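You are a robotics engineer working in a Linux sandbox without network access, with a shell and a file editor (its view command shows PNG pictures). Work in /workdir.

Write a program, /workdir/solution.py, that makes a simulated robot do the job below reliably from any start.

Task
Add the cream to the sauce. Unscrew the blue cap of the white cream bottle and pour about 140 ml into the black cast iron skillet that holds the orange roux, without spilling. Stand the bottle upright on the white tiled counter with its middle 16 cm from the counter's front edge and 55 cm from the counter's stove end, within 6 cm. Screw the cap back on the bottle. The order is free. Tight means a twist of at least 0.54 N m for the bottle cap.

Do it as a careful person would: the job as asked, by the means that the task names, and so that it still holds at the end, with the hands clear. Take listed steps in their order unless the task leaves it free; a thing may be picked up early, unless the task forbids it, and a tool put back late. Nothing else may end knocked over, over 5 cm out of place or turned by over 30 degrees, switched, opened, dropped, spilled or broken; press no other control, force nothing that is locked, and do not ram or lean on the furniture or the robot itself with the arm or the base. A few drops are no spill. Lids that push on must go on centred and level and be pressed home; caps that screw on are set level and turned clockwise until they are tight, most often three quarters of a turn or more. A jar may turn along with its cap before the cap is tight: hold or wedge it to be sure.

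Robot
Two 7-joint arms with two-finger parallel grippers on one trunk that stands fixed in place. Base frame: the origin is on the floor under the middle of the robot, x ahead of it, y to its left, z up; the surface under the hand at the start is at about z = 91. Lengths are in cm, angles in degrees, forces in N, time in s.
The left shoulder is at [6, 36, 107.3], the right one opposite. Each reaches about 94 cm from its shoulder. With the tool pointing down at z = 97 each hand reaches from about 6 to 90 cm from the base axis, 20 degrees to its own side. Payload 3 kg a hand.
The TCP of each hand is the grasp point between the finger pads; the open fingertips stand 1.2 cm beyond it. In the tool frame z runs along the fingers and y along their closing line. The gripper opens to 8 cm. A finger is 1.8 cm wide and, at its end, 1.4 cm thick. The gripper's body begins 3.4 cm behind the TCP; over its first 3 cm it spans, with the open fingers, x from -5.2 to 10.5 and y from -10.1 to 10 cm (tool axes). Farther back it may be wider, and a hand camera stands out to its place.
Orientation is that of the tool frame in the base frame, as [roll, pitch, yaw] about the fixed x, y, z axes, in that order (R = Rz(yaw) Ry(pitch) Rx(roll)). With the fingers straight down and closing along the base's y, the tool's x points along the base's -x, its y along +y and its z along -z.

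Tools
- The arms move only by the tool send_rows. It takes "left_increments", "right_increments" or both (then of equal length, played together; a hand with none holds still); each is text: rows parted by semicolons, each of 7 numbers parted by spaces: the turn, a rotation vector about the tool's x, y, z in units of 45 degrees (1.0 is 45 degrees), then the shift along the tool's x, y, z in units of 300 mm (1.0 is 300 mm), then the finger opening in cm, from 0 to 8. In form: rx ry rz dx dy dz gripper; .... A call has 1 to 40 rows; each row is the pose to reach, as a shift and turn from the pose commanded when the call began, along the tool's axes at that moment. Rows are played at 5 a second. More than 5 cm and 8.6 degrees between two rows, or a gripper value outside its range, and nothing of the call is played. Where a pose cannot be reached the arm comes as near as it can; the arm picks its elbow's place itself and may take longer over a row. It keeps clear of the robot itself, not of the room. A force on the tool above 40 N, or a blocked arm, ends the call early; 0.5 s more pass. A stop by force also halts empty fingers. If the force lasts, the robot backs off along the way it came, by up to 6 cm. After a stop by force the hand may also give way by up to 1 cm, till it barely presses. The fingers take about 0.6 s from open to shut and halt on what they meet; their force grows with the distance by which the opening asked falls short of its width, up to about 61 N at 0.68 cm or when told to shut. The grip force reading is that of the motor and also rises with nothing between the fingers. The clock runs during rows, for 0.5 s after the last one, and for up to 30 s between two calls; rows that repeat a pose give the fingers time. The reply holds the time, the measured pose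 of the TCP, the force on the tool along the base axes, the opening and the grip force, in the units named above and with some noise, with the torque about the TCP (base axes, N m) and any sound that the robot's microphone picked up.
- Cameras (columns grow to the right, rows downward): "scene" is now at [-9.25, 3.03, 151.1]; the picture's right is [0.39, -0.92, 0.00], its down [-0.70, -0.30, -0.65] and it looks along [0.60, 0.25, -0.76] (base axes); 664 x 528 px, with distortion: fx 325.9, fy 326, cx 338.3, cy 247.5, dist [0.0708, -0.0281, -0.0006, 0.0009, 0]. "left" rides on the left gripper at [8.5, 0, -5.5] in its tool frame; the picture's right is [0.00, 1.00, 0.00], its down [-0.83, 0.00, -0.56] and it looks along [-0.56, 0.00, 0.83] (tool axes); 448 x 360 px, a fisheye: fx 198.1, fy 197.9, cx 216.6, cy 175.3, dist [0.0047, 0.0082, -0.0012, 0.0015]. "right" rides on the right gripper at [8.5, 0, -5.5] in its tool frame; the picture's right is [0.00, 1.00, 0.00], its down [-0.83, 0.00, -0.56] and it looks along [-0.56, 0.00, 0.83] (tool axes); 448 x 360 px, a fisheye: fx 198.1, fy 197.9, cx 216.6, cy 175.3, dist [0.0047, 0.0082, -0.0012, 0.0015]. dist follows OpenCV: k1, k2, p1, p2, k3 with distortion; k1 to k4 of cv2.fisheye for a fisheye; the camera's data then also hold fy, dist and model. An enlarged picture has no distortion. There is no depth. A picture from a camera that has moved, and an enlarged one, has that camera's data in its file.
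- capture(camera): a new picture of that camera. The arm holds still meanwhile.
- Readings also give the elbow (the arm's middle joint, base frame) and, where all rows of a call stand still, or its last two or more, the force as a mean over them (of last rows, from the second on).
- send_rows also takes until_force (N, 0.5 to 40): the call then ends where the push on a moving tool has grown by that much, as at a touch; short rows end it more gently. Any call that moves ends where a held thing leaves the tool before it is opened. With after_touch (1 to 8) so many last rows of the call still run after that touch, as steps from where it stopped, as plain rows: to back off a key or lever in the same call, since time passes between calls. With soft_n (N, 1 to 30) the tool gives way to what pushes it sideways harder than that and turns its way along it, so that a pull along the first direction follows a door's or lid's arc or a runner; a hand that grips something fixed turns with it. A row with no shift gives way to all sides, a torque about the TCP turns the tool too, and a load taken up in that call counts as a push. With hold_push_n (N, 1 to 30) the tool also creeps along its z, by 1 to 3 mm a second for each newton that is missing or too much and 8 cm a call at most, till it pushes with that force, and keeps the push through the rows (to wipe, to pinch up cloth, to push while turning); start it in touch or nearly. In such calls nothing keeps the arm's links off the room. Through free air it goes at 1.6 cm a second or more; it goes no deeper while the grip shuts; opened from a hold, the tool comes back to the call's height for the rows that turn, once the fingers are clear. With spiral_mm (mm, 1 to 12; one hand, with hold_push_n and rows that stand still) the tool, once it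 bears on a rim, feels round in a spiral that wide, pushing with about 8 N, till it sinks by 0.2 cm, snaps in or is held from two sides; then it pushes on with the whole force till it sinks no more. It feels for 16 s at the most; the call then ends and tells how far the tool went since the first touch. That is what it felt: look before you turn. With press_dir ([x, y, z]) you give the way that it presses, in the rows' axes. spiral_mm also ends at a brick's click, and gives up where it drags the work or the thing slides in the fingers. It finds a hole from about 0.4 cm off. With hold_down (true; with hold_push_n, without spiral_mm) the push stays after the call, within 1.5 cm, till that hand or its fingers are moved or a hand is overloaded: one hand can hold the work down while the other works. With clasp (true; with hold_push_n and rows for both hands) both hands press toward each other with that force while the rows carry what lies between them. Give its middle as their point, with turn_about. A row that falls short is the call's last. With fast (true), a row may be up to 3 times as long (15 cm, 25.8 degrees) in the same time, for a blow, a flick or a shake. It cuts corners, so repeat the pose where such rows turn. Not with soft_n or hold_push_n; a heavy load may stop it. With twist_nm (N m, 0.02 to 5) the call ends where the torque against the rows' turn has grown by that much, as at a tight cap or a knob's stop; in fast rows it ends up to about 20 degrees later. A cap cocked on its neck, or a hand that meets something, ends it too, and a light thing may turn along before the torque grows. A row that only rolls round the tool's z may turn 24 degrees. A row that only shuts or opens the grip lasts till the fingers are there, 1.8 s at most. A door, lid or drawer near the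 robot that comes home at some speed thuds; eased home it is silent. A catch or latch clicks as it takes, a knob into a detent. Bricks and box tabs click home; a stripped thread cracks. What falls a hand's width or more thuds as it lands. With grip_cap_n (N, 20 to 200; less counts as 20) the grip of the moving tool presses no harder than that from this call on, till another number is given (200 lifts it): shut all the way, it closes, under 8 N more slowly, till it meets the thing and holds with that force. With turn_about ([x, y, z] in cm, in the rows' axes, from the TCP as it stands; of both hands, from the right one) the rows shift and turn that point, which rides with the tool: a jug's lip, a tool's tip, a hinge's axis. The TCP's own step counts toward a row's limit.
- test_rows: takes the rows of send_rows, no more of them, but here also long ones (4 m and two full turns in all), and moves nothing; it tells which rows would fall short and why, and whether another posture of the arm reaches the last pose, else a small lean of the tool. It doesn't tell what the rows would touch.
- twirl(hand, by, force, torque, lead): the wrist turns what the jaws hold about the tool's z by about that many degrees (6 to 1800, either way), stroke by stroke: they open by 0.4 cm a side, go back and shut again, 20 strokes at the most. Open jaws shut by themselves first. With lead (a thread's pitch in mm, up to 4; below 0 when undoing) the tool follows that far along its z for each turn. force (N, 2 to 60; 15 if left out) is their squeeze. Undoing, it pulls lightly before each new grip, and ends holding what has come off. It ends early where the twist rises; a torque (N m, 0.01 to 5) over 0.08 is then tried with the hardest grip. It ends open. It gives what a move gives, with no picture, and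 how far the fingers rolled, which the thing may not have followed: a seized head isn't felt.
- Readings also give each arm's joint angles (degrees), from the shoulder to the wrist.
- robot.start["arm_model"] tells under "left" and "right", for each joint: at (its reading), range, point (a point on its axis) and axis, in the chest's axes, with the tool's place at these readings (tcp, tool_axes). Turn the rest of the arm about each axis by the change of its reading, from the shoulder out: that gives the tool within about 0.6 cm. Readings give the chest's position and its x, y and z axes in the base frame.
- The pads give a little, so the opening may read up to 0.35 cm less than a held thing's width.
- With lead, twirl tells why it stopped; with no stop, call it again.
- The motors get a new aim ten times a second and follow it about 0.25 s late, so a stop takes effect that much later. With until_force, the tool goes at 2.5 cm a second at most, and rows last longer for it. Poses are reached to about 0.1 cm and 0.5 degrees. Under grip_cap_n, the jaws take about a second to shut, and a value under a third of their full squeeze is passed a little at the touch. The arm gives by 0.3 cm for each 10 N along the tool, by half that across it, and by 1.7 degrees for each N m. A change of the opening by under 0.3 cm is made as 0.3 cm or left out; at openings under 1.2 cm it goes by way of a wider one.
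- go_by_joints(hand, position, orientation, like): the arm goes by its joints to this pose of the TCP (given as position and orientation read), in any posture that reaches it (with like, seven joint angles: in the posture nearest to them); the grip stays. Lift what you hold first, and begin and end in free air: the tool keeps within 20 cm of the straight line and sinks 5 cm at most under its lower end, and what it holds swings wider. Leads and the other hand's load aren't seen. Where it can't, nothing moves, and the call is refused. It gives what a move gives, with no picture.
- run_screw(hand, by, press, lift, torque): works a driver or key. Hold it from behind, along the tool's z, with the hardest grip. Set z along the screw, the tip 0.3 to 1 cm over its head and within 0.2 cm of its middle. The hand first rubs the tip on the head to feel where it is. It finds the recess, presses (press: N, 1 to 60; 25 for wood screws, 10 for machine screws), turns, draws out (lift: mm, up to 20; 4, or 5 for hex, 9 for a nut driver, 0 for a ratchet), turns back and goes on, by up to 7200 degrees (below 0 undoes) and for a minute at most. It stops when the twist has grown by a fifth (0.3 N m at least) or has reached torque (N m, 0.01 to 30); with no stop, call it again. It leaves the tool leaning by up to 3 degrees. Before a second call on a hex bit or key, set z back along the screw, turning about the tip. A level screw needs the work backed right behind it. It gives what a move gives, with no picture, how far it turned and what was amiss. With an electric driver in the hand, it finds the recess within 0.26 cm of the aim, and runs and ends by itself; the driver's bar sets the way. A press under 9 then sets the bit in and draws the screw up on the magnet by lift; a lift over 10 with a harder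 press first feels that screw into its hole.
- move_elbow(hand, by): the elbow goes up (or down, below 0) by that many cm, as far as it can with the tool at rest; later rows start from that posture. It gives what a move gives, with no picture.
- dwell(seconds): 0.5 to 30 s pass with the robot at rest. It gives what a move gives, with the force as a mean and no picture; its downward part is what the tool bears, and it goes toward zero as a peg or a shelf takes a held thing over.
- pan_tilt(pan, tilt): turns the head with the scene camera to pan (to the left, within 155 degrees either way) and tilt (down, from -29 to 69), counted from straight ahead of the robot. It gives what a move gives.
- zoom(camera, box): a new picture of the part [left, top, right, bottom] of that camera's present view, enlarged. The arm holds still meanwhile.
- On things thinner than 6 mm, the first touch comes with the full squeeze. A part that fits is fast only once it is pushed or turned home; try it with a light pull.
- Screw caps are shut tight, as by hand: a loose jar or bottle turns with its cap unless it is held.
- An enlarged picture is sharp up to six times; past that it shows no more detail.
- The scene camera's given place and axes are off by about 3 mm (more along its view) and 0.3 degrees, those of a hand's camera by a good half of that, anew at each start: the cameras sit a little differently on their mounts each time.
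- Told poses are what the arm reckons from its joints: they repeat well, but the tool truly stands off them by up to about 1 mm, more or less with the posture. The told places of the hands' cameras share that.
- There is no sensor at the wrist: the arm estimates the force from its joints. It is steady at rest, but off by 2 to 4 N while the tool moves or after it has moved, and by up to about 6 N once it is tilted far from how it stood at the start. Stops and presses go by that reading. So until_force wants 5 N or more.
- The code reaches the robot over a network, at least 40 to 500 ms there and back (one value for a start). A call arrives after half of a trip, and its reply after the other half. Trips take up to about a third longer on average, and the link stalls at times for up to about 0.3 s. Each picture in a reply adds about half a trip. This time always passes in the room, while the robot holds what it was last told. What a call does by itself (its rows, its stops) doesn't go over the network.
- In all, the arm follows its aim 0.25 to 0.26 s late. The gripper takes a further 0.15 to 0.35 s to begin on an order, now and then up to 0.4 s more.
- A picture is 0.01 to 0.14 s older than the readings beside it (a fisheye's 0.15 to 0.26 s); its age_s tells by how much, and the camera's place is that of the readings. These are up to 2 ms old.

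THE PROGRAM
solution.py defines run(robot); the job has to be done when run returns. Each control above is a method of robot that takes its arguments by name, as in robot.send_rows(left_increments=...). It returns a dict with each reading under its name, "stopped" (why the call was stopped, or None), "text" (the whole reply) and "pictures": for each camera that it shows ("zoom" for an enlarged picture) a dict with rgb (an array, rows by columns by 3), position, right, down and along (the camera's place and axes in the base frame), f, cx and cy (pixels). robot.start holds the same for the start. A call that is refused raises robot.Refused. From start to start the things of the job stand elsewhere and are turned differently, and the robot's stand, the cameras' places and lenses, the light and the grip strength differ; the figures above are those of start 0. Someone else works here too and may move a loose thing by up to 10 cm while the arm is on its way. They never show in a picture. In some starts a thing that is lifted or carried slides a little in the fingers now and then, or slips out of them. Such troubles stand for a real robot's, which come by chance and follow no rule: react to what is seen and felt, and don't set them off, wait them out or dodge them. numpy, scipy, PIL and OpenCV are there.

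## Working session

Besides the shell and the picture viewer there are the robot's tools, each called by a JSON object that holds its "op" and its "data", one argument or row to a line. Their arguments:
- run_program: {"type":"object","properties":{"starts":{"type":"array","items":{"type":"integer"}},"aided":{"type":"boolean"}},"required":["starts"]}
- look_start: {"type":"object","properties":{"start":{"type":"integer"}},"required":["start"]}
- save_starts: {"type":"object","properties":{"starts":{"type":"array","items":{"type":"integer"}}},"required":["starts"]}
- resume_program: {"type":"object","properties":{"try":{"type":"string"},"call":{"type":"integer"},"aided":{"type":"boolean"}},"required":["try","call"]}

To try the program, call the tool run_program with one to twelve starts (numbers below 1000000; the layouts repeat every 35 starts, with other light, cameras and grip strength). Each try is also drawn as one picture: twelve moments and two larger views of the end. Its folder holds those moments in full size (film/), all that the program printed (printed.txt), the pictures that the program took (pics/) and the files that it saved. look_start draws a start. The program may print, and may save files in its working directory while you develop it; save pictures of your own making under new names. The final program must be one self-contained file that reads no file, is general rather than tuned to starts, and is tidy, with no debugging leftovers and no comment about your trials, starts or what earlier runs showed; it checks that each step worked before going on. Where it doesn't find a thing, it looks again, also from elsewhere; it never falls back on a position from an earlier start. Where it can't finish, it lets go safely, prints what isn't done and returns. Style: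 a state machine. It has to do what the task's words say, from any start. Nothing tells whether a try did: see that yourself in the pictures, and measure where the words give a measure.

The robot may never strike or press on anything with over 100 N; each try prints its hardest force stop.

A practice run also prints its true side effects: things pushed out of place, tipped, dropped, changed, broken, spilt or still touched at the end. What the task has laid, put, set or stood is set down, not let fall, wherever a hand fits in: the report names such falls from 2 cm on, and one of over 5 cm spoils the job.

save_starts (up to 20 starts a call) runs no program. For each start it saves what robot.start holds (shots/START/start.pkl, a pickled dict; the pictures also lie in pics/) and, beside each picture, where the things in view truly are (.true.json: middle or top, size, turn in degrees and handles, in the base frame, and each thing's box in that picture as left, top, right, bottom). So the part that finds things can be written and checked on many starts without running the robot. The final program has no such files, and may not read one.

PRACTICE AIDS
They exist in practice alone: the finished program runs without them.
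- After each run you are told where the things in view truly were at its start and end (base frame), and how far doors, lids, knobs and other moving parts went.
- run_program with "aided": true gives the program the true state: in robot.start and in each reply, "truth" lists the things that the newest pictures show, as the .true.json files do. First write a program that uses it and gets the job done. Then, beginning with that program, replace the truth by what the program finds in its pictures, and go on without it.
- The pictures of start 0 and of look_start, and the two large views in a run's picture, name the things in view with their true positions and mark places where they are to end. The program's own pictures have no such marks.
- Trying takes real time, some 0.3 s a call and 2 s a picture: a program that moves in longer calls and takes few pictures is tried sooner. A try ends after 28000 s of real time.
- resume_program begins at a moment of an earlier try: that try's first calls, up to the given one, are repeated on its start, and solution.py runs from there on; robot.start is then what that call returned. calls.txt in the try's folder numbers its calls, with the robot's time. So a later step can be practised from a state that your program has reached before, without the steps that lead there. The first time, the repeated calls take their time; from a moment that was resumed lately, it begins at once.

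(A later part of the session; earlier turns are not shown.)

{"op": "run_program", "data": {
  "starts": [35,36,37,38,39,40,41,42,43,44,45,46]
}}

```text
start 35: the program ran to its end; ended at 404 s after 202 calls; force stops 0; side effects: none; picture: runs/022_start35/film.png
truly, at the start (base frame, cm): crema bottle middle [87.6, 2.1, 101.2], turned -86.0 degrees; cast iron skillet middle [29.3, 20.7, 93.5], turned 98.0 degrees; front counter top [30.0, -37.0, 91.0], turned -90.0 degrees; prep bowl middle [50.9, -18.5, 93.2], turned -90.0 degrees; sausage slice middle [59.5, 17.7, 93.5], turned -23.0 degrees; sausage slice middle [62.9, 19.9, 94.1], turned -156.0 degrees; sausage half slice middle [61.1, 15.6, 93.4], turned 100.0 degrees; sausage slice middle [62.2, 19.5, 93.4], turned 44.0 degrees; sausage slice middle [64.8, 21.2, 94.7], turned -47.0 degrees; sausage half slice middle [60.6, 11.2, 93.5], turned -178.0 degrees; sausage slice middle [63.8, 15.3, 94.1], turned 3.0 degrees; sausage slice middle [62.6, 23.6, 93.4], turned 111.0 degrees; prep bowl middle [50.5, -34.2, 93.2], turned -60.0 degrees; sausage slice middle [65.2, 18.1, 94.2], turned -64.0 degrees; sausage half slice middle [62.7, 10.4, 93.5], turned 178.0 degrees; sausage slice middle [67.7, 18.9, 94.9], turned -114.0 degrees
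truly, at the end (base frame, cm): crema bottle middle [32.8, -9.9, 100.0], turned -127.0 degrees; cast iron skillet middle [29.3, 20.7, 93.5], turned 98.0 degrees; front counter top [30.0, -37.0, 91.0], turned -90.0 degrees; bottle cap middle [33.4, -9.7, 109.3], turned -141.0 degrees; prep bowl middle [50.9, -18.5, 93.2], turned -90.0 degrees; prep bowl middle [50.5, -34.2, 93.2], turned -60.0 degrees; garlic clove middle [51.5, -33.4, 91.9], turned 120.0 degrees; garlic clove middle [50.7, -35.4, 91.9], turned 0.0 degrees; shrimp piece middle [63.1, -3.1, 93.6], turned -61.0 degrees; pasta bowl middle [66.4, -25.3, 94.5], turned -90.0 degrees; shrimp piece middle [62.4, -0.8, 93.5], turned -102.0 degrees; pasta bowl middle [66.4, -25.3, 93.3], turned -90.0 degrees; shrimp piece middle [65.2, -3.8, 93.6], turned -115.0 degrees; shrimp piece middle [63.6, -0.7, 94.5], turned -121.0 degrees; shrimp piece middle [64.6, -1.1, 93.6], turned -123.0 degrees; shrimp piece middle [63.3, 1.1, 93.6], turned 176.0 degrees
truly, parts that move: cooker dial turns from 0 (shut) to 120 (open) degrees: 0 at the start, 0 to 0 on the way, 0 at the end; top drawer slides from 0 (shut) to 475 (open) mm: 0 at the start, 0 to 0 on the way, 0 at the end
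Stopped: the step 'check_hold' keeps failing.
Poured about -0 ml.
Not done: pouring 140 ml.
Not done: screwing the cap on.

start 36: the program ran to its end; ended at 418 s after 221 calls; force stops 0; side effects: none; picture: runs/022_start36/film.png
truly, at the start (base frame, cm): crema bottle middle [92.6, -2.9, 101.2], turned -86.0 degrees; cast iron skillet middle [32.7, 18.2, 93.5], turned 91.0 degrees; front counter top [35.0, -42.0, 91.0], turned -90.0 degrees; sausage slice middle [64.5, 12.7, 93.5], turned -23.0 degrees; sausage slice middle [67.9, 14.9, 94.1], turned -156.0 degrees; sausage slice middle [67.6, 18.6, 93.4], turned 111.0 degrees; sausage slice middle [69.8, 16.2, 94.7], turned -47.0 degrees; sausage slice middle [67.2, 14.5, 93.4], turned 44.0 degrees; sausage half slice middle [66.1, 10.6, 93.4], turned 100.0 degrees; sausage slice middle [69.1, 22.1, 93.4], turned -173.0 degrees; sausage slice middle [68.8, 10.3, 94.1], turned 3.0 degrees; sausage slice middle [70.2, 13.1, 94.2], turned -64.0 degrees; sausage half slice middle [65.6, 6.2, 93.5], turned -178.0 degrees; sausage slice middle [71.5, 19.2, 94.1], turned 70.0 degrees; sausage slice middle [70.9, 19.5, 93.4], turned -148.0 degrees; sausage slice middle [72.7, 13.9, 94.9], turned -114.0 degrees
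truly, at the end (base frame, cm): crema bottle middle [37.9, -15.1, 100.0], turned -8.0 degrees; cast iron skillet middle [32.7, 18.2, 93.5], turned 91.0 degrees; front counter top [35.0, -42.0, 91.0], turned -90.0 degrees; bottle cap middle [37.9, -15.1, 109.0], turned -16.0 degrees; prep bowl middle [55.9, -23.5, 93.2], turned -90.0 degrees; prep bowl middle [55.5, -39.2, 93.2], turned -60.0 degrees; garlic clove middle [56.5, -38.4, 91.9], turned 120.0 degrees; garlic clove middle [55.7, -40.4, 91.9], turned 0.0 degrees; shrimp piece middle [68.1, -8.1, 93.6], turned -61.0 degrees; pasta bowl middle [71.4, -30.3, 94.5], turned -90.0 degrees; pasta bowl middle [71.4, -30.3, 93.3], turned -90.0 degrees; shrimp piece middle [67.4, -5.8, 93.5], turned -102.0 degrees; shrimp piece middle [70.2, -8.8, 93.6], turned -115.0 degrees; shrimp piece middle [68.6, -5.7, 94.5], turned -121.0 degrees; shrimp piece middle [69.6, -6.1, 93.6], turned -123.0 degrees; shrimp piece middle [68.3, -3.9, 93.6], turned 176.0 degrees
truly, parts that move: stove oven dial turns from 0 (shut) to 260 (open) degrees: 0 at the start, 0 to 0 on the way, 0 at the end
The step 'carry' was cut short: stopped in row 6 (right hand): the held thing left the tool; the commanded pose is now the measured one.
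Stopped: the step 'check_hold' keeps failing.
Poured about -0 ml.
Not done: pouring 140 ml.
Not done: screwing the cap on.

start 37: the program ran to its end; ended at 223 s after 74 calls; force stops 0; side effects: none; picture: runs/022_start37/film.png
truly, at the start (base frame, cm): crema bottle middle [92.6, -2.9, 101.2], turned -86.0 degrees; cast iron skillet middle [34.5, 12.4, 93.5], turned 88.0 degrees; front counter top [35.0, -42.0, 91.0], turned -90.0 degrees; prep bowl middle [55.9, -23.5, 93.2], turned -90.0 degrees; sausage slice middle [69.8, 16.2, 94.7], turned -47.0 degrees; sausage slice middle [69.1, 22.1, 93.4], turned -173.0 degrees; sausage slice middle [67.6, 18.6, 93.4], turned 111.0 degrees; sausage slice middle [71.5, 19.2, 94.1], turned 70.0 degrees; sausage slice middle [67.9, 14.9, 94.1], turned -156.0 degrees; sausage slice middle [70.9, 19.5, 93.4], turned -148.0 degrees; sausage slice middle [67.2, 14.5, 93.4], turned 44.0 degrees; sausage slice middle [64.5, 12.7, 93.5], turned -23.0 degrees; sausage slice middle [74.9, 22.1, 94.1], turned -89.0 degrees; sausage slice middle [72.4, 16.0, 94.2], turned 162.0 degrees; sausage slice middle [73.7, 23.4, 93.4], turned 53.0 degrees; sausage slice middle [72.7, 13.9, 94.9], turned -114.0 degrees
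truly, at the end (base frame, cm): crema bottle middle [38.0, -16.0, 100.0], turned -19.0 degrees; cast iron skillet middle [34.5, 12.4, 93.5], turned 88.0 degrees; front counter top [35.0, -42.0, 91.0], turned -90.0 degrees; bottle cap middle [38.0, -16.0, 108.7], turned 70.0 degrees; prep bowl middle [55.9, -23.5, 93.2], turned -90.0 degrees; prep bowl middle [55.5, -39.2, 93.2], turned -60.0 degrees; garlic clove middle [55.7, -40.4, 91.9], turned 0.0 degrees; garlic clove middle [56.5, -38.4, 91.9], turned 120.0 degrees; prep bowl middle [57.0, -55.5, 93.2], turned -20.0 degrees; pasta bowl middle [71.4, -30.3, 94.5], turned -90.0 degrees; burner grate middle [43.0, 56.5, 90.9], turned -90.0 degrees; pasta bowl middle [71.4, -30.3, 93.3], turned -90.0 degrees; cooker dial middle [66.8, -52.4, 97.7], turned to 0.0 degrees (shut 0.0, open 120.0); shrimp piece middle [68.1, -8.1, 93.6], turned -61.0 degrees; stove oven dial middle [26.2, 48.5, 83.3], turned to 0.0 degrees (shut 0.0, open 260.0); shrimp piece middle [67.4, -5.8, 93.5], turned -102.0 degrees
truly, parts that move: cooker dial turns from 0 (shut) to 120 (open) degrees: 0 at the start, 0 to 0 on the way, 0 at the end; stove oven dial turns from 0 (shut) to 260 (open) degrees: 0 at the start, 0 to 0 on the way, 0 at the end
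Poured about 136 ml.

start 38: the program ran to its end; ended at 215 s after 76 calls; force stops 0; side effects: none; picture: runs/022_start38/film.png
truly, at the start (base frame, cm): crema bottle middle [87.6, 2.1, 101.2], turned -86.0 degrees; cast iron skillet middle [29.5, 15.9, 93.5], turned -83.0 degrees; front counter top [30.0, -37.0, 91.0], turned -90.0 degrees; dish cupboard light button middle [68.3, -10.2, 140.6], slid to -0.0 (shut 0.0, open 0.2); prep bowl middle [50.9, -18.5, 93.2], turned -90.0 degrees; prep bowl middle [50.5, -34.2, 93.2], turned -60.0 degrees; garlic clove middle [49.4, -33.8, 91.9], turned -120.0 degrees; shrimp piece middle [63.1, -3.1, 93.6], turned -61.0 degrees; garlic clove middle [51.5, -33.4, 91.9], turned 120.0 degrees; shrimp piece middle [63.6, -0.7, 94.5], turned -121.0 degrees; shrimp piece middle [62.4, -0.8, 93.5], turned -102.0 degrees; pasta bowl middle [66.4, -25.3, 94.5], turned -90.0 degrees; shrimp piece middle [65.2, -3.8, 93.6], turned -115.0 degrees; garlic clove middle [50.7, -35.4, 91.9], turned 0.0 degrees; shrimp piece middle [65.9, -2.6, 94.4], turned -104.0 degrees; sausage slice middle [59.5, 17.7, 93.5], turned -23.0 degrees
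truly, at the end (base frame, cm): crema bottle middle [32.7, -10.3, 100.0], turned -125.0 degrees; cast iron skillet middle [29.5, 15.9, 93.5], turned -83.0 degrees; front counter top [30.0, -37.0, 91.0], turned -90.0 degrees; bottle cap middle [32.7, -10.3, 108.7], turned -76.0 degrees; prep bowl middle [50.9, -18.5, 93.2], turned -90.0 degrees; garlic clove middle [49.4, -33.8, 91.9], turned -120.0 degrees; prep bowl middle [50.5, -34.2, 93.2], turned -60.0 degrees; garlic clove middle [50.7, -35.4, 91.9], turned 0.0 degrees; garlic clove middle [51.5, -33.4, 91.9], turned 120.0 degrees; burner grate middle [38.0, 61.5, 90.9], turned -90.0 degrees; prep bowl middle [52.0, -50.5, 93.2], turned -20.0 degrees; pasta bowl middle [66.4, -25.3, 94.5], turned -90.0 degrees; pasta bowl middle [66.4, -25.3, 93.3], turned -90.0 degrees; cooker dial middle [61.8, -47.4, 97.7], turned to 0.0 degrees (shut 0.0, open 120.0); shrimp piece middle [63.1, -3.1, 93.6], turned -61.0 degrees; sausage slice middle [64.1, 27.1, 93.4], turned -173.0 degrees
truly, parts that move: dish cupboard light button slides from 0 (shut) to 2 (open) mm: -0 at the start, -0 to -0 on the way, -0 at the end; cooker dial turns from 0 (shut) to 120 (open) degrees: 0 at the start, 0 to 0 on the way, 0 at the end
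Poured about 135 ml.

start 39: the program ran to its end; ended at 194 s after 76 calls; force stops 0; side effects: none; picture: runs/022_start39/film.png
truly, at the start (base frame, cm): crema bottle middle [92.6, -7.9, 101.2], turned -86.0 degrees; cast iron skillet middle [33.9, 9.3, 93.5], turned 92.0 degrees; front counter top [35.0, -47.0, 91.0], turned -90.0 degrees; prep bowl middle [55.5, -44.2, 93.2], turned -60.0 degrees; prep bowl middle [55.9, -28.5, 93.2], turned -90.0 degrees; pasta bowl middle [71.4, -35.3, 94.5], turned -90.0 degrees; garlic clove middle [56.4, -43.4, 91.9], turned 120.0 degrees; garlic clove middle [54.3, -43.8, 91.9], turned -120.0 degrees; garlic clove middle [55.7, -45.4, 91.9], turned 0.0 degrees; pasta bowl middle [71.4, -35.3, 93.3], turned -90.0 degrees; cooker dial middle [66.8, -57.4, 97.7], turned to 0.0 degrees (shut 0.0, open 120.0); glass lid middle [82.2, -57.4, 110.0], turned -90.0 degrees; stoneware crock middle [82.3, -57.4, 101.2], turned -90.0 degrees; prep bowl middle [57.0, -60.5, 93.2], turned -20.0 degrees; shrimp piece middle [68.1, -13.1, 93.6], turned -61.0 degrees; shrimp piece middle [70.2, -13.8, 93.6], turned -115.0 degrees
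truly, at the end (base frame, cm): crema bottle middle [38.0, -20.3, 100.0], turned -19.0 degrees; cast iron skillet middle [33.9, 9.3, 93.5], turned 92.0 degrees; front counter top [35.0, -47.0, 91.0], turned -90.0 degrees; bottle cap middle [38.0, -20.3, 108.7], turned 72.0 degrees; prep bowl middle [55.9, -28.5, 93.2], turned -90.0 degrees; prep bowl middle [55.5, -44.2, 93.2], turned -60.0 degrees; garlic clove middle [56.4, -43.4, 91.9], turned 120.0 degrees; garlic clove middle [55.7, -45.4, 91.9], turned 0.0 degrees; burner grate middle [43.0, 51.5, 90.9], turned -90.0 degrees; prep bowl middle [57.0, -60.5, 93.2], turned -20.0 degrees; pasta bowl middle [71.4, -35.3, 94.5], turned -90.0 degrees; pasta bowl middle [71.4, -35.3, 93.3], turned -90.0 degrees; cooker dial middle [66.8, -57.4, 97.7], turned to 0.0 degrees (shut 0.0, open 120.0); stove oven dial middle [26.2, 43.5, 83.3], turned to 0.0 degrees (shut 0.0, open 260.0); shrimp piece middle [68.1, -13.1, 93.6], turned -61.0 degrees; shrimp piece middle [67.4, -10.9, 93.5], turned -102.0 degrees
truly, parts that move: cooker dial turns from 0 (shut) to 120 (open) degrees: 0 at the start, 0 to 0 on the way, 0 at the end; stove oven dial turns from 0 (shut) to 260 (open) degrees: 0 at the start, 0 to 0 on the way, 0 at the end; top drawer slides from 0 (shut) to 475 (open) mm: 0 at the start, 0 to 0 on the way, 0 at the end
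Poured about 132 ml.

start 40: the program ran to its end; ended at 232 s after 84 calls; force stops 0; side effects: none; picture: runs/022_start40/film.png
truly, at the start (base frame, cm): crema bottle middle [92.6, -2.9, 101.2], turned -86.0 degrees; cast iron skillet middle [35.9, 11.7, 93.5], turned -92.0 degrees; front counter top [35.0, -42.0, 91.0], turned -90.0 degrees; prep bowl middle [55.9, -23.5, 93.2], turned -90.0 degrees; pasta bowl middle [71.4, -30.3, 94.5], turned -90.0 degrees; shrimp piece middle [68.1, -8.1, 93.6], turned -61.0 degrees; shrimp piece middle [68.6, -5.7, 94.5], turned -121.0 degrees; shrimp piece middle [70.2, -8.8, 93.6], turned -115.0 degrees; shrimp piece middle [70.9, -7.6, 94.4], turned -104.0 degrees; shrimp piece middle [67.4, -5.8, 93.5], turned -102.0 degrees; prep bowl middle [55.5, -39.2, 93.2], turned -60.0 degrees; pasta bowl middle [71.4, -30.3, 93.3], turned -90.0 degrees; garlic clove middle [56.5, -38.4, 91.9], turned 120.0 degrees; garlic clove middle [54.4, -38.8, 91.9], turned -120.0 degrees; shrimp piece middle [73.0, -8.6, 93.6], turned -179.0 degrees; shrimp piece middle [69.6, -3.2, 94.4], turned -173.0 degrees
truly, at the end (base frame, cm): crema bottle middle [37.8, -15.0, 100.0], turned -20.0 degrees; cast iron skillet middle [35.9, 11.7, 93.5], turned -92.0 degrees; front counter top [35.0, -42.0, 91.0], turned -90.0 degrees; bottle cap middle [37.8, -15.0, 108.7], turned 72.0 degrees; prep bowl middle [55.9, -23.5, 93.2], turned -90.0 degrees; prep bowl middle [55.5, -39.2, 93.2], turned -60.0 degrees; garlic clove middle [56.5, -38.4, 91.9], turned 120.0 degrees; garlic clove middle [55.7, -40.4, 91.9], turned 0.0 degrees; burner grate middle [43.0, 56.5, 90.9], turned -90.0 degrees; pasta bowl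 middle [71.4, -30.3, 94.5], turned -90.0 degrees; prep bowl middle [57.0, -55.5, 93.2], turned -20.0 degrees; pasta bowl middle [71.4, -30.3, 93.3], turned -90.0 degrees; cooker dial middle [66.8, -52.4, 97.7], turned to 0.0 degrees (shut 0.0, open 120.0); shrimp piece middle [68.1, -8.1, 93.6], turned -61.0 degrees; stove oven dial middle [26.2, 48.5, 83.3], turned to 0.0 degrees (shut 0.0, open 260.0); shrimp piece middle [67.4, -5.8, 93.5], turned -102.0 degrees
truly, parts that move: cooker dial turns from 0 (shut) to 120 (open) degrees: 0 at the start, 0 to 0 on the way, 0 at the end; stove oven dial turns from 0 (shut) to 260 (open) degrees: 0 at the start, 0 to 0 on the way, 0 at the end
The step 'carry' was cut short: stopped in row 5 (right hand): the held thing left the tool; the commanded pose is now the measured one.
Poured about 134 ml.

start 41: the program ran to its end; ended at 208 s after 77 calls; force stops 0; side effects: none; picture: runs/022_start41/film.png
truly, at the start (base frame, cm): crema bottle middle [92.7, 7.1, 101.2], turned -86.0 degrees; cast iron skillet middle [33.3, 20.8, 93.5], turned 85.0 degrees; front counter top [35.0, -32.0, 91.0], turned -90.0 degrees; glass lid middle [82.2, -42.4, 110.0], turned -90.0 degrees; prep bowl middle [55.5, -29.2, 93.2], turned -60.0 degrees; cooker dial middle [66.8, -42.4, 97.7], turned to 0.0 degrees (shut 0.0, open 120.0); garlic clove middle [56.4, -28.4, 91.9], turned 120.0 degrees; garlic clove middle [54.3, -28.8, 91.9], turned -120.0 degrees; prep bowl middle [55.9, -13.5, 93.2], turned -90.0 degrees; garlic clove middle [55.7, -30.4, 91.9], turned 0.0 degrees; pasta bowl middle [71.4, -20.3, 94.5], turned -90.0 degrees; pasta bowl middle [71.4, -20.3, 93.3], turned -90.0 degrees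; sausage slice middle [64.5, 22.6, 93.5], turned -23.0 degrees; stoneware crock middle [82.3, -42.4, 101.2], turned -90.0 degrees; sausage slice middle [67.9, 24.9, 94.1], turned -156.0 degrees; prep bowl middle [57.0, -45.5, 93.2], turned -20.0 degrees
truly, at the end (base frame, cm): crema bottle middle [38.2, -5.2, 100.0], turned -125.0 degrees; cast iron skillet middle [33.3, 20.8, 93.5], turned 85.0 degrees; front counter top [35.0, -32.0, 91.0], turned -90.0 degrees; bottle cap middle [38.2, -5.2, 108.7], turned -83.0 degrees; prep bowl middle [55.9, -13.5, 93.2], turned -90.0 degrees; prep bowl middle [55.5, -29.2, 93.2], turned -60.0 degrees; garlic clove middle [56.4, -28.4, 91.9], turned 120.0 degrees; garlic clove middle [55.7, -30.4, 91.9], turned 0.0 degrees; prep bowl middle [57.0, -45.5, 93.2], turned -20.0 degrees; pasta bowl middle [71.4, -20.3, 94.5], turned -90.0 degrees; pasta bowl middle [71.4, -20.3, 93.3], turned -90.0 degrees; cooker dial middle [66.8, -42.4, 97.7], turned to 0.0 degrees (shut 0.0, open 120.0); shrimp piece middle [68.1, 1.9, 93.6], turned -61.0 degrees; sausage slice middle [64.5, 22.6, 93.5], turned -23.0 degrees; sausage slice middle [67.6, 28.6, 93.4], turned 111.0 degrees; shrimp piece middle [67.4, 4.1, 93.5], turned -102.0 degrees
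truly, parts that move: cooker dial turns from 0 (shut) to 120 (open) degrees: 0 at the start, 0 to 0 on the way, 0 at the end
Poured about 136 ml.

start 42: the program ran to its end; ended at 208 s after 77 calls; force stops 0; side effects: none; picture: runs/022_start42/film.png
truly, at the start (base frame, cm): crema bottle middle [92.6, 2.1, 101.2], turned -86.0 degrees; cast iron skillet middle [35.6, 25.7, 93.5], turned 94.0 degrees; front counter top [35.0, -37.0, 91.0], turned -90.0 degrees; sausage slice middle [64.5, 17.7, 93.5], turned -23.0 degrees; sausage slice middle [67.9, 19.9, 94.1], turned -156.0 degrees; sausage slice middle [69.8, 21.2, 94.7], turned -47.0 degrees; sausage slice middle [67.2, 19.5, 93.4], turned 44.0 degrees; sausage slice middle [67.6, 23.6, 93.4], turned 111.0 degrees; sausage half slice middle [66.1, 15.6, 93.4], turned 100.0 degrees; sausage slice middle [68.8, 15.3, 94.1], turned 3.0 degrees; sausage slice middle [70.2, 18.1, 94.2], turned -64.0 degrees; sausage slice middle [69.1, 27.1, 93.4], turned -173.0 degrees; sausage slice middle [71.5, 24.2, 94.1], turned 70.0 degrees; sausage half slice middle [65.6, 11.2, 93.5], turned -178.0 degrees; sausage slice middle [72.7, 18.9, 94.9], turned -114.0 degrees; sausage slice middle [70.9, 24.5, 93.4], turned -148.0 degrees
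truly, at the end (base frame, cm): crema bottle middle [37.9, -10.2, 100.0], turned -126.0 degrees; cast iron skillet middle [35.6, 25.7, 93.5], turned 94.0 degrees; front counter top [35.0, -37.0, 91.0], turned -90.0 degrees; bottle cap middle [37.9, -10.2, 108.7], turned -60.0 degrees; prep bowl middle [55.9, -18.5, 93.2], turned -90.0 degrees; prep bowl middle [55.5, -34.2, 93.2], turned -60.0 degrees; garlic clove middle [56.5, -33.4, 91.9], turned 120.0 degrees; garlic clove middle [55.7, -35.4, 91.9], turned 0.0 degrees; prep bowl middle [57.0, -50.5, 93.2], turned -20.0 degrees; pasta bowl middle [71.4, -25.3, 94.5], turned -90.0 degrees; pasta bowl middle [71.4, -25.3, 93.3], turned -90.0 degrees; burner grate middle [43.0, 61.5, 90.9], turned -90.0 degrees; cooker dial middle [66.8, -47.4, 97.7], turned to 0.0 degrees (shut 0.0, open 120.0); shrimp piece middle [68.1, -3.1, 93.6], turned -61.0 degrees; shrimp piece middle [67.4, -0.8, 93.5], turned -102.0 degrees; shrimp piece middle [70.2, -3.8, 93.6], turned -115.0 degrees
truly, parts that move: cooker dial turns from 0 (shut) to 120 (open) degrees: 0 at the start, 0 to 0 on the way, 0 at the end; stove oven dial turns from 0 (shut) to 260 (open) degrees: 0 at the start, 0 to 0 on the way, 0 at the end
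Poured about 140 ml.

start 43: the program ran to its end; ended at 305 s after 136 calls; force stops 0; side effects: none; picture: runs/022_start43/film.png
truly, at the start (base frame, cm): crema bottle middle [92.6, -2.9, 101.2], turned -86.0 degrees; cast iron skillet middle [31.1, 14.1, 93.5], turned 89.0 degrees; front counter top [35.0, -42.0, 91.0], turned -90.0 degrees; prep bowl middle [55.9, -23.5, 93.2], turned -90.0 degrees; sausage slice middle [64.5, 12.7, 93.5], turned -23.0 degrees; sausage slice middle [67.9, 14.9, 94.1], turned -156.0 degrees; sausage slice middle [67.6, 18.6, 93.4], turned 111.0 degrees; sausage slice middle [69.8, 16.2, 94.7], turned -47.0 degrees; sausage slice middle [67.2, 14.5, 93.4], turned 44.0 degrees; sausage slice middle [69.1, 22.1, 93.4], turned -173.0 degrees; sausage half slice middle [66.1, 10.6, 93.4], turned 100.0 degrees; shrimp piece middle [68.1, -8.1, 93.6], turned -61.0 degrees; pasta bowl middle [71.4, -30.3, 94.5], turned -90.0 degrees; shrimp piece middle [68.6, -5.7, 94.5], turned -121.0 degrees; sausage slice middle [71.5, 19.2, 94.1], turned 70.0 degrees; sausage slice middle [68.8, 10.3, 94.1], turned 3.0 degrees
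truly, at the end (base frame, cm): crema bottle middle [37.9, -15.7, 100.0], turned -20.0 degrees; cast iron skillet middle [31.1, 14.1, 93.5], turned 89.0 degrees; front counter top [35.0, -42.0, 91.0], turned -90.0 degrees; bottle cap middle [37.9, -15.7, 108.7], turned 70.0 degrees; prep bowl middle [55.9, -23.5, 93.2], turned -90.0 degrees; prep bowl middle [55.5, -39.2, 93.2], turned -60.0 degrees; garlic clove middle [55.7, -40.4, 91.9], turned 0.0 degrees; garlic clove middle [56.5, -38.4, 91.9], turned 120.0 degrees; prep bowl middle [57.0, -55.5, 93.2], turned -20.0 degrees; pasta bowl middle [71.4, -30.3, 94.5], turned -90.0 degrees; burner grate middle [43.0, 56.5, 90.9], turned -90.0 degrees; pasta bowl middle [71.4, -30.3, 93.3], turned -90.0 degrees; cooker dial middle [66.8, -52.4, 97.7], turned to 0.0 degrees (shut 0.0, open 120.0); shrimp piece middle [68.1, -8.1, 93.6], turned -61.0 degrees; stove oven dial middle [26.2, 48.5, 83.3], turned to 0.0 degrees (shut 0.0, open 260.0); shrimp piece middle [67.4, -5.8, 93.5], turned -102.0 degrees
truly, parts that move: top drawer slides from 0 (shut) to 475 (open) mm: 0 at the start, 0 to 0 on the way, 0 at the end; cooker dial turns from 0 (shut) to 120 (open) degrees: 0 at the start, 0 to 0 on the way, 0 at the end; stove oven dial turns from 0 (shut) to 260 (open) degrees: 0 at the start, 0 to 0 on the way, 0 at the end
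Poured about 138 ml.

start 44: the program ran to its end; ended at 214 s after 77 calls; force stops 0; side effects: none; picture: runs/022_start44/film.png
truly, at the start (base frame, cm): crema bottle middle [87.7, 2.1, 101.2], turned -86.0 degrees; cast iron skillet middle [26.8, 16.5, 93.5], turned 89.0 degrees; front counter top [30.0, -37.0, 91.0], turned -90.0 degrees; prep bowl middle [50.9, -18.5, 93.2], turned -90.0 degrees; prep bowl middle [50.5, -34.2, 93.2], turned -60.0 degrees; garlic clove middle [49.3, -33.8, 91.9], turned -120.0 degrees; garlic clove middle [51.4, -33.4, 91.9], turned 120.0 degrees; garlic clove middle [50.7, -35.4, 91.9], turned 0.0 degrees; pasta bowl middle [66.4, -25.3, 94.5], turned -90.0 degrees; pasta bowl middle [66.4, -25.3, 93.3], turned -90.0 degrees; cooker dial middle [61.8, -47.4, 97.7], turned to 0.0 degrees (shut 0.0, open 120.0); sausage slice middle [64.8, 21.2, 94.7], turned -47.0 degrees; sausage slice middle [62.9, 19.9, 94.1], turned -156.0 degrees; sausage slice middle [59.5, 17.6, 93.5], turned -23.0 degrees; sausage slice middle [63.8, 15.3, 94.1], turned 3.0 degrees; sausage slice middle [62.2, 19.5, 93.4], turned 44.0 degrees
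truly, at the end (base frame, cm): crema bottle middle [32.5, -9.9, 100.0], turned -124.0 degrees; cast iron skillet middle [26.8, 16.5, 93.5], turned 89.0 degrees; front counter top [30.0, -37.0, 91.0], turned -90.0 degrees; bottle cap middle [32.5, -9.9, 108.7], turned -57.0 degrees; prep bowl middle [50.9, -18.5, 93.2], turned -90.0 degrees; garlic clove middle [49.3, -33.8, 91.9], turned -120.0 degrees; prep bowl middle [50.5, -34.2, 93.2], turned -60.0 degrees; garlic clove middle [51.4, -33.4, 91.9], turned 120.0 degrees; garlic clove middle [50.7, -35.4, 91.9], turned 0.0 degrees; pasta bowl middle [66.4, -25.3, 94.5], turned -90.0 degrees; prep bowl middle [52.0, -50.5, 93.2], turned -20.0 degrees; pasta bowl middle [66.4, -25.3, 93.3], turned -90.0 degrees; cooker dial middle [61.8, -47.4, 97.7], turned to 0.0 degrees (shut 0.0, open 120.0); sausage slice middle [64.1, 27.1, 93.4], turned -173.0 degrees; sausage slice middle [62.6, 23.6, 93.4], turned 111.0 degrees; sausage slice middle [59.5, 17.6, 93.5], turned -23.0 degrees
truly, parts that move: cooker dial turns from 0 (shut) to 120 (open) degrees: 0 at the start, 0 to 0 on the way, 0 at the end
Poured about 133 ml.

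start 45: the program ran to its end; ended at 250 s after 103 calls; force stops 0; side effects: none; picture: runs/022_start45/film.png
truly, at the start (base frame, cm): crema bottle middle [92.6, -2.9, 101.2], turned -86.0 degrees; cast iron skillet middle [32.5, 18.1, 93.5], turned 86.0 degrees; front counter top [35.0, -42.0, 91.0], turned -90.0 degrees; prep bowl middle [55.9, -23.5, 93.2], turned -90.0 degrees; pasta bowl middle [71.4, -30.3, 94.5], turned -90.0 degrees; pasta bowl middle [71.4, -30.3, 93.3], turned -90.0 degrees; sausage slice middle [64.5, 12.7, 93.5], turned -23.0 degrees; prep bowl middle [55.5, -39.2, 93.2], turned -60.0 degrees; shrimp piece middle [68.1, -8.1, 93.6], turned -61.0 degrees; shrimp piece middle [70.9, -7.6, 94.4], turned -104.0 degrees; shrimp piece middle [70.2, -8.8, 93.6], turned -115.0 degrees; shrimp piece middle [68.6, -5.7, 94.5], turned -121.0 degrees; garlic clove middle [56.5, -38.4, 91.9], turned 120.0 degrees; garlic clove middle [54.4, -38.8, 91.9], turned -120.0 degrees; sausage half slice middle [66.1, 10.6, 93.4], turned 100.0 degrees; sausage slice middle [67.9, 14.9, 94.1], turned -156.0 degrees
truly, at the end (base frame, cm): crema bottle middle [38.4, -15.2, 100.0], turned -18.0 degrees; cast iron skillet middle [32.5, 18.1, 93.5], turned 86.0 degrees; front counter top [35.0, -42.0, 91.0], turned -90.0 degrees; bottle cap middle [38.4, -15.2, 108.7], turned 77.0 degrees; prep bowl middle [55.9, -23.5, 93.2], turned -90.0 degrees; prep bowl middle [55.5, -39.2, 93.2], turned -60.0 degrees; garlic clove middle [56.5, -38.4, 91.9], turned 120.0 degrees; garlic clove middle [55.7, -40.4, 91.9], turned 0.0 degrees; pasta bowl middle [71.4, -30.3, 94.5], turned -90.0 degrees; prep bowl middle [57.0, -55.5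, 93.2], turned -20.0 degrees; pasta bowl middle [71.4, -30.3, 93.3], turned -90.0 degrees; burner grate middle [43.0, 56.5, 90.9], turned -90.0 degrees; cooker dial middle [66.8, -52.4, 97.7], turned to 0.0 degrees (shut 0.0, open 120.0); shrimp piece middle [68.1, -8.1, 93.6], turned -61.0 degrees; stove oven dial middle [26.2, 48.5, 83.3], turned to 0.0 degrees (shut 0.0, open 260.0); shrimp piece middle [67.4, -5.8, 93.5], turned -102.0 degrees
truly, parts that move: cooker dial turns from 0 (shut) to 120 (open) degrees: 0 at the start, 0 to 0 on the way, 0 at the end; stove oven dial turns from 0 (shut) to 260 (open) degrees: 0 at the start, 0 to 0 on the way, 0 at the end
Poured about 127 ml.

start 46: the program ran to its end; ended at 200 s after 88 calls; force stops 0; side effects: none; picture: runs/022_start46/film.png
truly, at the start (base frame, cm): crema bottle middle [92.6, -2.9, 101.2], turned -86.0 degrees; cast iron skillet middle [33.4, 19.0, 93.5], turned 88.0 degrees; front counter top [35.0, -42.0, 91.0], turned -90.0 degrees; prep bowl middle [55.9, -23.5, 93.2], turned -90.0 degrees; prep bowl middle [55.5, -39.2, 93.2], turned -60.0 degrees; garlic clove middle [56.4, -38.4, 91.9], turned 120.0 degrees; garlic clove middle [54.3, -38.8, 91.9], turned -120.0 degrees; garlic clove middle [55.7, -40.4, 91.9], turned 0.0 degrees; pasta bowl middle [71.4, -30.3, 94.5], turned -90.0 degrees; glass lid middle [82.2, -52.4, 110.0], turned -90.0 degrees; cooker dial middle [66.8, -52.4, 97.7], turned to 0.0 degrees (shut 0.0, open 120.0); pasta bowl middle [71.4, -30.3, 93.3], turned -90.0 degrees; sausage slice middle [64.5, 12.6, 93.5], turned -23.0 degrees
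truly, at the end (base frame, cm): crema bottle middle [37.8, -16.6, 100.0], turned -17.0 degrees; cast iron skillet middle [33.4, 19.0, 93.5], turned 88.0 degrees; front counter top [35.0, -42.0, 91.0], turned -90.0 degrees; bottle cap middle [37.8, -16.6, 108.7], turned 76.0 degrees; prep bowl middle [55.5, -39.2, 93.2], turned -60.0 degrees; prep bowl middle [55.9, -23.5, 93.2], turned -90.0 degrees; garlic clove middle [55.7, -40.4, 91.9], turned 0.0 degrees; garlic clove middle [56.4, -38.4, 91.9], turned 120.0 degrees; prep bowl middle [57.0, -55.5, 93.2], turned -20.0 degrees; pasta bowl middle [71.4, -30.3, 94.5], turned -90.0 degrees; burner grate middle [43.0, 56.5, 90.9], turned -90.0 degrees; pasta bowl middle [71.4, -30.3, 93.3], turned -90.0 degrees; cooker dial middle [66.8, -52.4, 97.7], turned to 0.0 degrees (shut 0.0, open 120.0); stove oven dial middle [26.2, 48.5, 83.3], turned to 0.0 degrees (shut 0.0, open 260.0); shrimp piece middle [68.1, -8.1, 93.6], turned -61.0 degrees; shrimp piece middle [67.4, -5.9, 93.5], turned -102.0 degrees
truly, parts that move: cooker dial turns from 0 (shut) to 120 (open) degrees: 0 at the start, 0 to 0 on the way, 0 at the end; stove oven dial turns from 0 (shut) to 260 (open) degrees: 0 at the start, 0 to 0 on the way, 0 at the end
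Poured about 140 ml.
```

```bash
cd /workdir; cat > dev/sm.sh <<'E'
for d in "$@"; do echo "${d##*start}: $(grep -E "STATE|pennants|fit_level" $d/log.txt | sed -E 's/^STATE ([a-z_]+).*/\1/; s/.*pennants -> ([0-9]+\.[0-9]).*/p\1/; s/.*fit_level -> ([0-9]+\.[0-9]{2}|None).*/\1/' | tr '\n' ' ' | sed 's/survey find_bottle approach grip_cap carry/../; s/hold_body uncap check_hold/../; s/recap tighten withdraw verify/END/' | cut -c1-420)"; done
E
bash dev/sm.sh runs/022_*; ls runs/022_start35/pics | grep right | head -30; grep -B3 pennants runs/022_start35/log.txt | head -8 | cut -c1-200
```

```text
35: .. .. gauge 9.64 9.64 9.63 lift p5.4 p0.5 stand p0.5 check_hold gauge 9.64 9.67 9.63 lift p5.5 p0.6 stand p0.6 check_hold gauge 9.63 9.65 9.65 lift p5.4 p0.5 stand p0.5 check_hold gauge 9.68 9.66 9.65 lift p5.4 p0.6 stand p0.6 check_hold gauge 9.63 9.67 9.68 lift p5.5 p0.6 stand p0.6 check_hold gauge 9.66 9.64 9.75 lift p5.5 p0.6 stand p0.5 check_hold gauge 9.66 9.66 9.69 lift p5.5 p0.6 stand p0.6 check_hold gauge 9.
36: .. recover grip_cap carry .. gauge 9.97 9.95 9.94 lift p5.3 p1.4 stand p1.3 check_hold gauge 9.91 9.94 9.93 lift p5.3 p1.2 stand p1.2 check_hold gauge 9.96 9.95 9.95 lift p5.3 p0.5 stand p0.5 check_hold regrip gauge 9.93 9.94 9.93 lift p5.2 p0.5 stand p0.5 check_hold gauge 9.91 9.94 9.91 lift p5.2 p0.6 stand p0.6 check_hold gauge 9.95 9.94 9.93 lift p5.2 p0.4 stand p0.4 check_hold gauge 9.93 9.92 9.92 lift p5.2 p0.3 
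37: .. .. gauge 8.41 8.44 8.44 lift p4.6 p4.6 pour stand p4.7 check_hold gauge 11.68 11.66 11.67 END 
38: .. .. gauge 9.03 9.00 9.02 lift p4.4 p4.6 pour stand p4.6 check_hold gauge 12.24 12.23 12.25 END 
39: .. .. gauge 10.79 10.78 10.78 lift p5.0 p5.0 pour stand p5.0 check_hold gauge 14.06 14.03 14.03 END 
40: .. recover grip_cap carry .. gauge 9.22 9.22 9.22 lift p4.8 p4.8 pour stand p4.7 check_hold gauge 12.42 12.42 12.40 END 
41: .. .. gauge 10.18 10.18 10.19 lift p5.0 p4.9 pour stand p4.8 check_hold gauge 13.49 13.50 13.48 END 
42: .. .. gauge 9.11 9.09 9.09 lift p5.4 p5.5 pour stand p5.5 check_hold gauge 12.44 12.44 12.46 END 
43: .. .. gauge 9.55 9.54 9.56 lift p5.6 p1.0 stand p1.0 check_hold gauge 9.55 9.58 9.54 lift p5.6 p0.9 stand p0.9 check_hold gauge 9.55 9.57 9.50 lift p5.6 p0.8 stand p0.8 check_hold gauge 9.58 9.53 9.52 lift p5.6 p5.6 pour stand p5.6 check_hold gauge 12.82 12.88 12.72 END 
44: .. .. gauge 8.55 8.57 8.53 lift p5.1 p5.0 pour stand p5.0 check_hold gauge 11.74 11.71 11.71 END 
45: .. .. gauge 10.23 10.25 10.26 lift p5.3 p1.2 stand p1.2 check_hold regrip gauge 10.26 10.24 10.23 lift p4.9 p5.0 pour stand p5.0 check_hold gauge 13.33 13.34 13.32 END 
46: .. .. gauge 10.56 10.56 10.56 lift p5.4 p5.3 pour stand p5.2 check_hold gauge None None 13.76 gauge None 13.62 None gauge None None None END 
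000_right.json
000_right.png
052_right.json
052_right.png
057_right.json
057_right.png
058_right.json
058_right.png
077_right.json
077_right.png
081_right.json
081_right.png
082_right.json
082_right.png
100_right.json
100_right.png
104_right.json
104_right.png
105_right.json
105_right.png
123_right.json
123_right.png
127_right.json
127_right.png
128_right.json
128_right.png
146_right.json
146_right.png
150_right.json
150_right.png
  #39 send_rows t=112.6 wall=6 {}
       right [33.2, -10.03, 106.33] z [-0.18  0.98  0.  ] F [-2.3, 1.0, -5.6] T [0.12, 0.11, -0.46] w 7.16 58.5 q [ 19 -20  -9 164  89  87  36] el [  3. -38. 140.]
  #40 capture t=None wall=5 {'camera': 'right'}
     find_pennants -> 5.45 []
--
  #43 capture t=None wall=4 {'camera': 'scene'}
     fit_skillet -> (array([30.25, 14.75, 95.5 ]), np.float64(96.0)) [0.5899999737739563]
  #44 capture t=None wall=3 {'camera': 'right'}
```

```bash
cd /workdir; cat > /tmp/r.py <<'E'
import glob,cv2,numpy as np
ims=[]
for s in (35,36,43,45):
    ims.append(np.vstack([cv2.imread(f) for f in sorted(glob.glob(f'runs/022_start{s}/pics/*right.png'))[1:3]]))
cv2.imwrite('/tmp/m.png',np.hstack(ims))
E
python3 /tmp/r.py; cat runs/022_start35/pics/057_right.json; grep -A2 "grip_cap_n': 200" runs/022_start35/log.txt | cut -c1-200; grep "STATE lift" runs/022_start35/log.txt | head -2 | cut -c1-220
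```

```text
{"position": [45.37, 3.18, 114.81], "right": [0.985, -0.1723, -0.0025], "down": [-0.0993, -0.5556, -0.8256], "along": [0.1409, 0.8134, -0.5644], "f": 198.1, "cx": 216.6, "cy": 175.3, "fy": 197.9, "dist": [0.0047, 0.0082, -0.0012, 0.0015], "model": "fisheye", "age_s": 0.187}  #22 send_rows t=52.1 wall=11 {'grip_cap_n': 200}
       right [33.18, -10.02, 97.53] z [-0.18  0.98 -0.  ] F [-1.5, 0.3, -1.5] T [-0.08, 0.11, -0.41] w 7.22 61.9 q [ 20  -1 -10 161  90  90  20] el [ 13. -35. 139.]
STATE uncap 06:30:31 t 52.1 {'cap': array([ 33.1 ,  -9.72, 108.67]), 'mouth_in_hand': array([11.63,  0.02,  0.39]), 'brim': 0.4}
STATE lift 06:32:48 t 104.4 {'cap': array([ 33.1 ,  -9.72, 108.67]), 'mouth_in_hand': array([11.61, -0.01,  0.25]), 'mouth_error': array([ 0.09, -0.16, -0.12]), 'full': 302.46, 'left_over': 302.46, 'brim': 0.4}
STATE lift 06:35:15 t 140.8 {'cap': array([ 33.1 ,  -9.72, 108.67]), 'mouth_in_hand': array([11.6 ,  0.01,  0.31]), 'mouth_error': array([ 0.09, -0.16, -0.12]), 'full': 302.46, 'left_over': 302.68, 'brim': 0.4}
```

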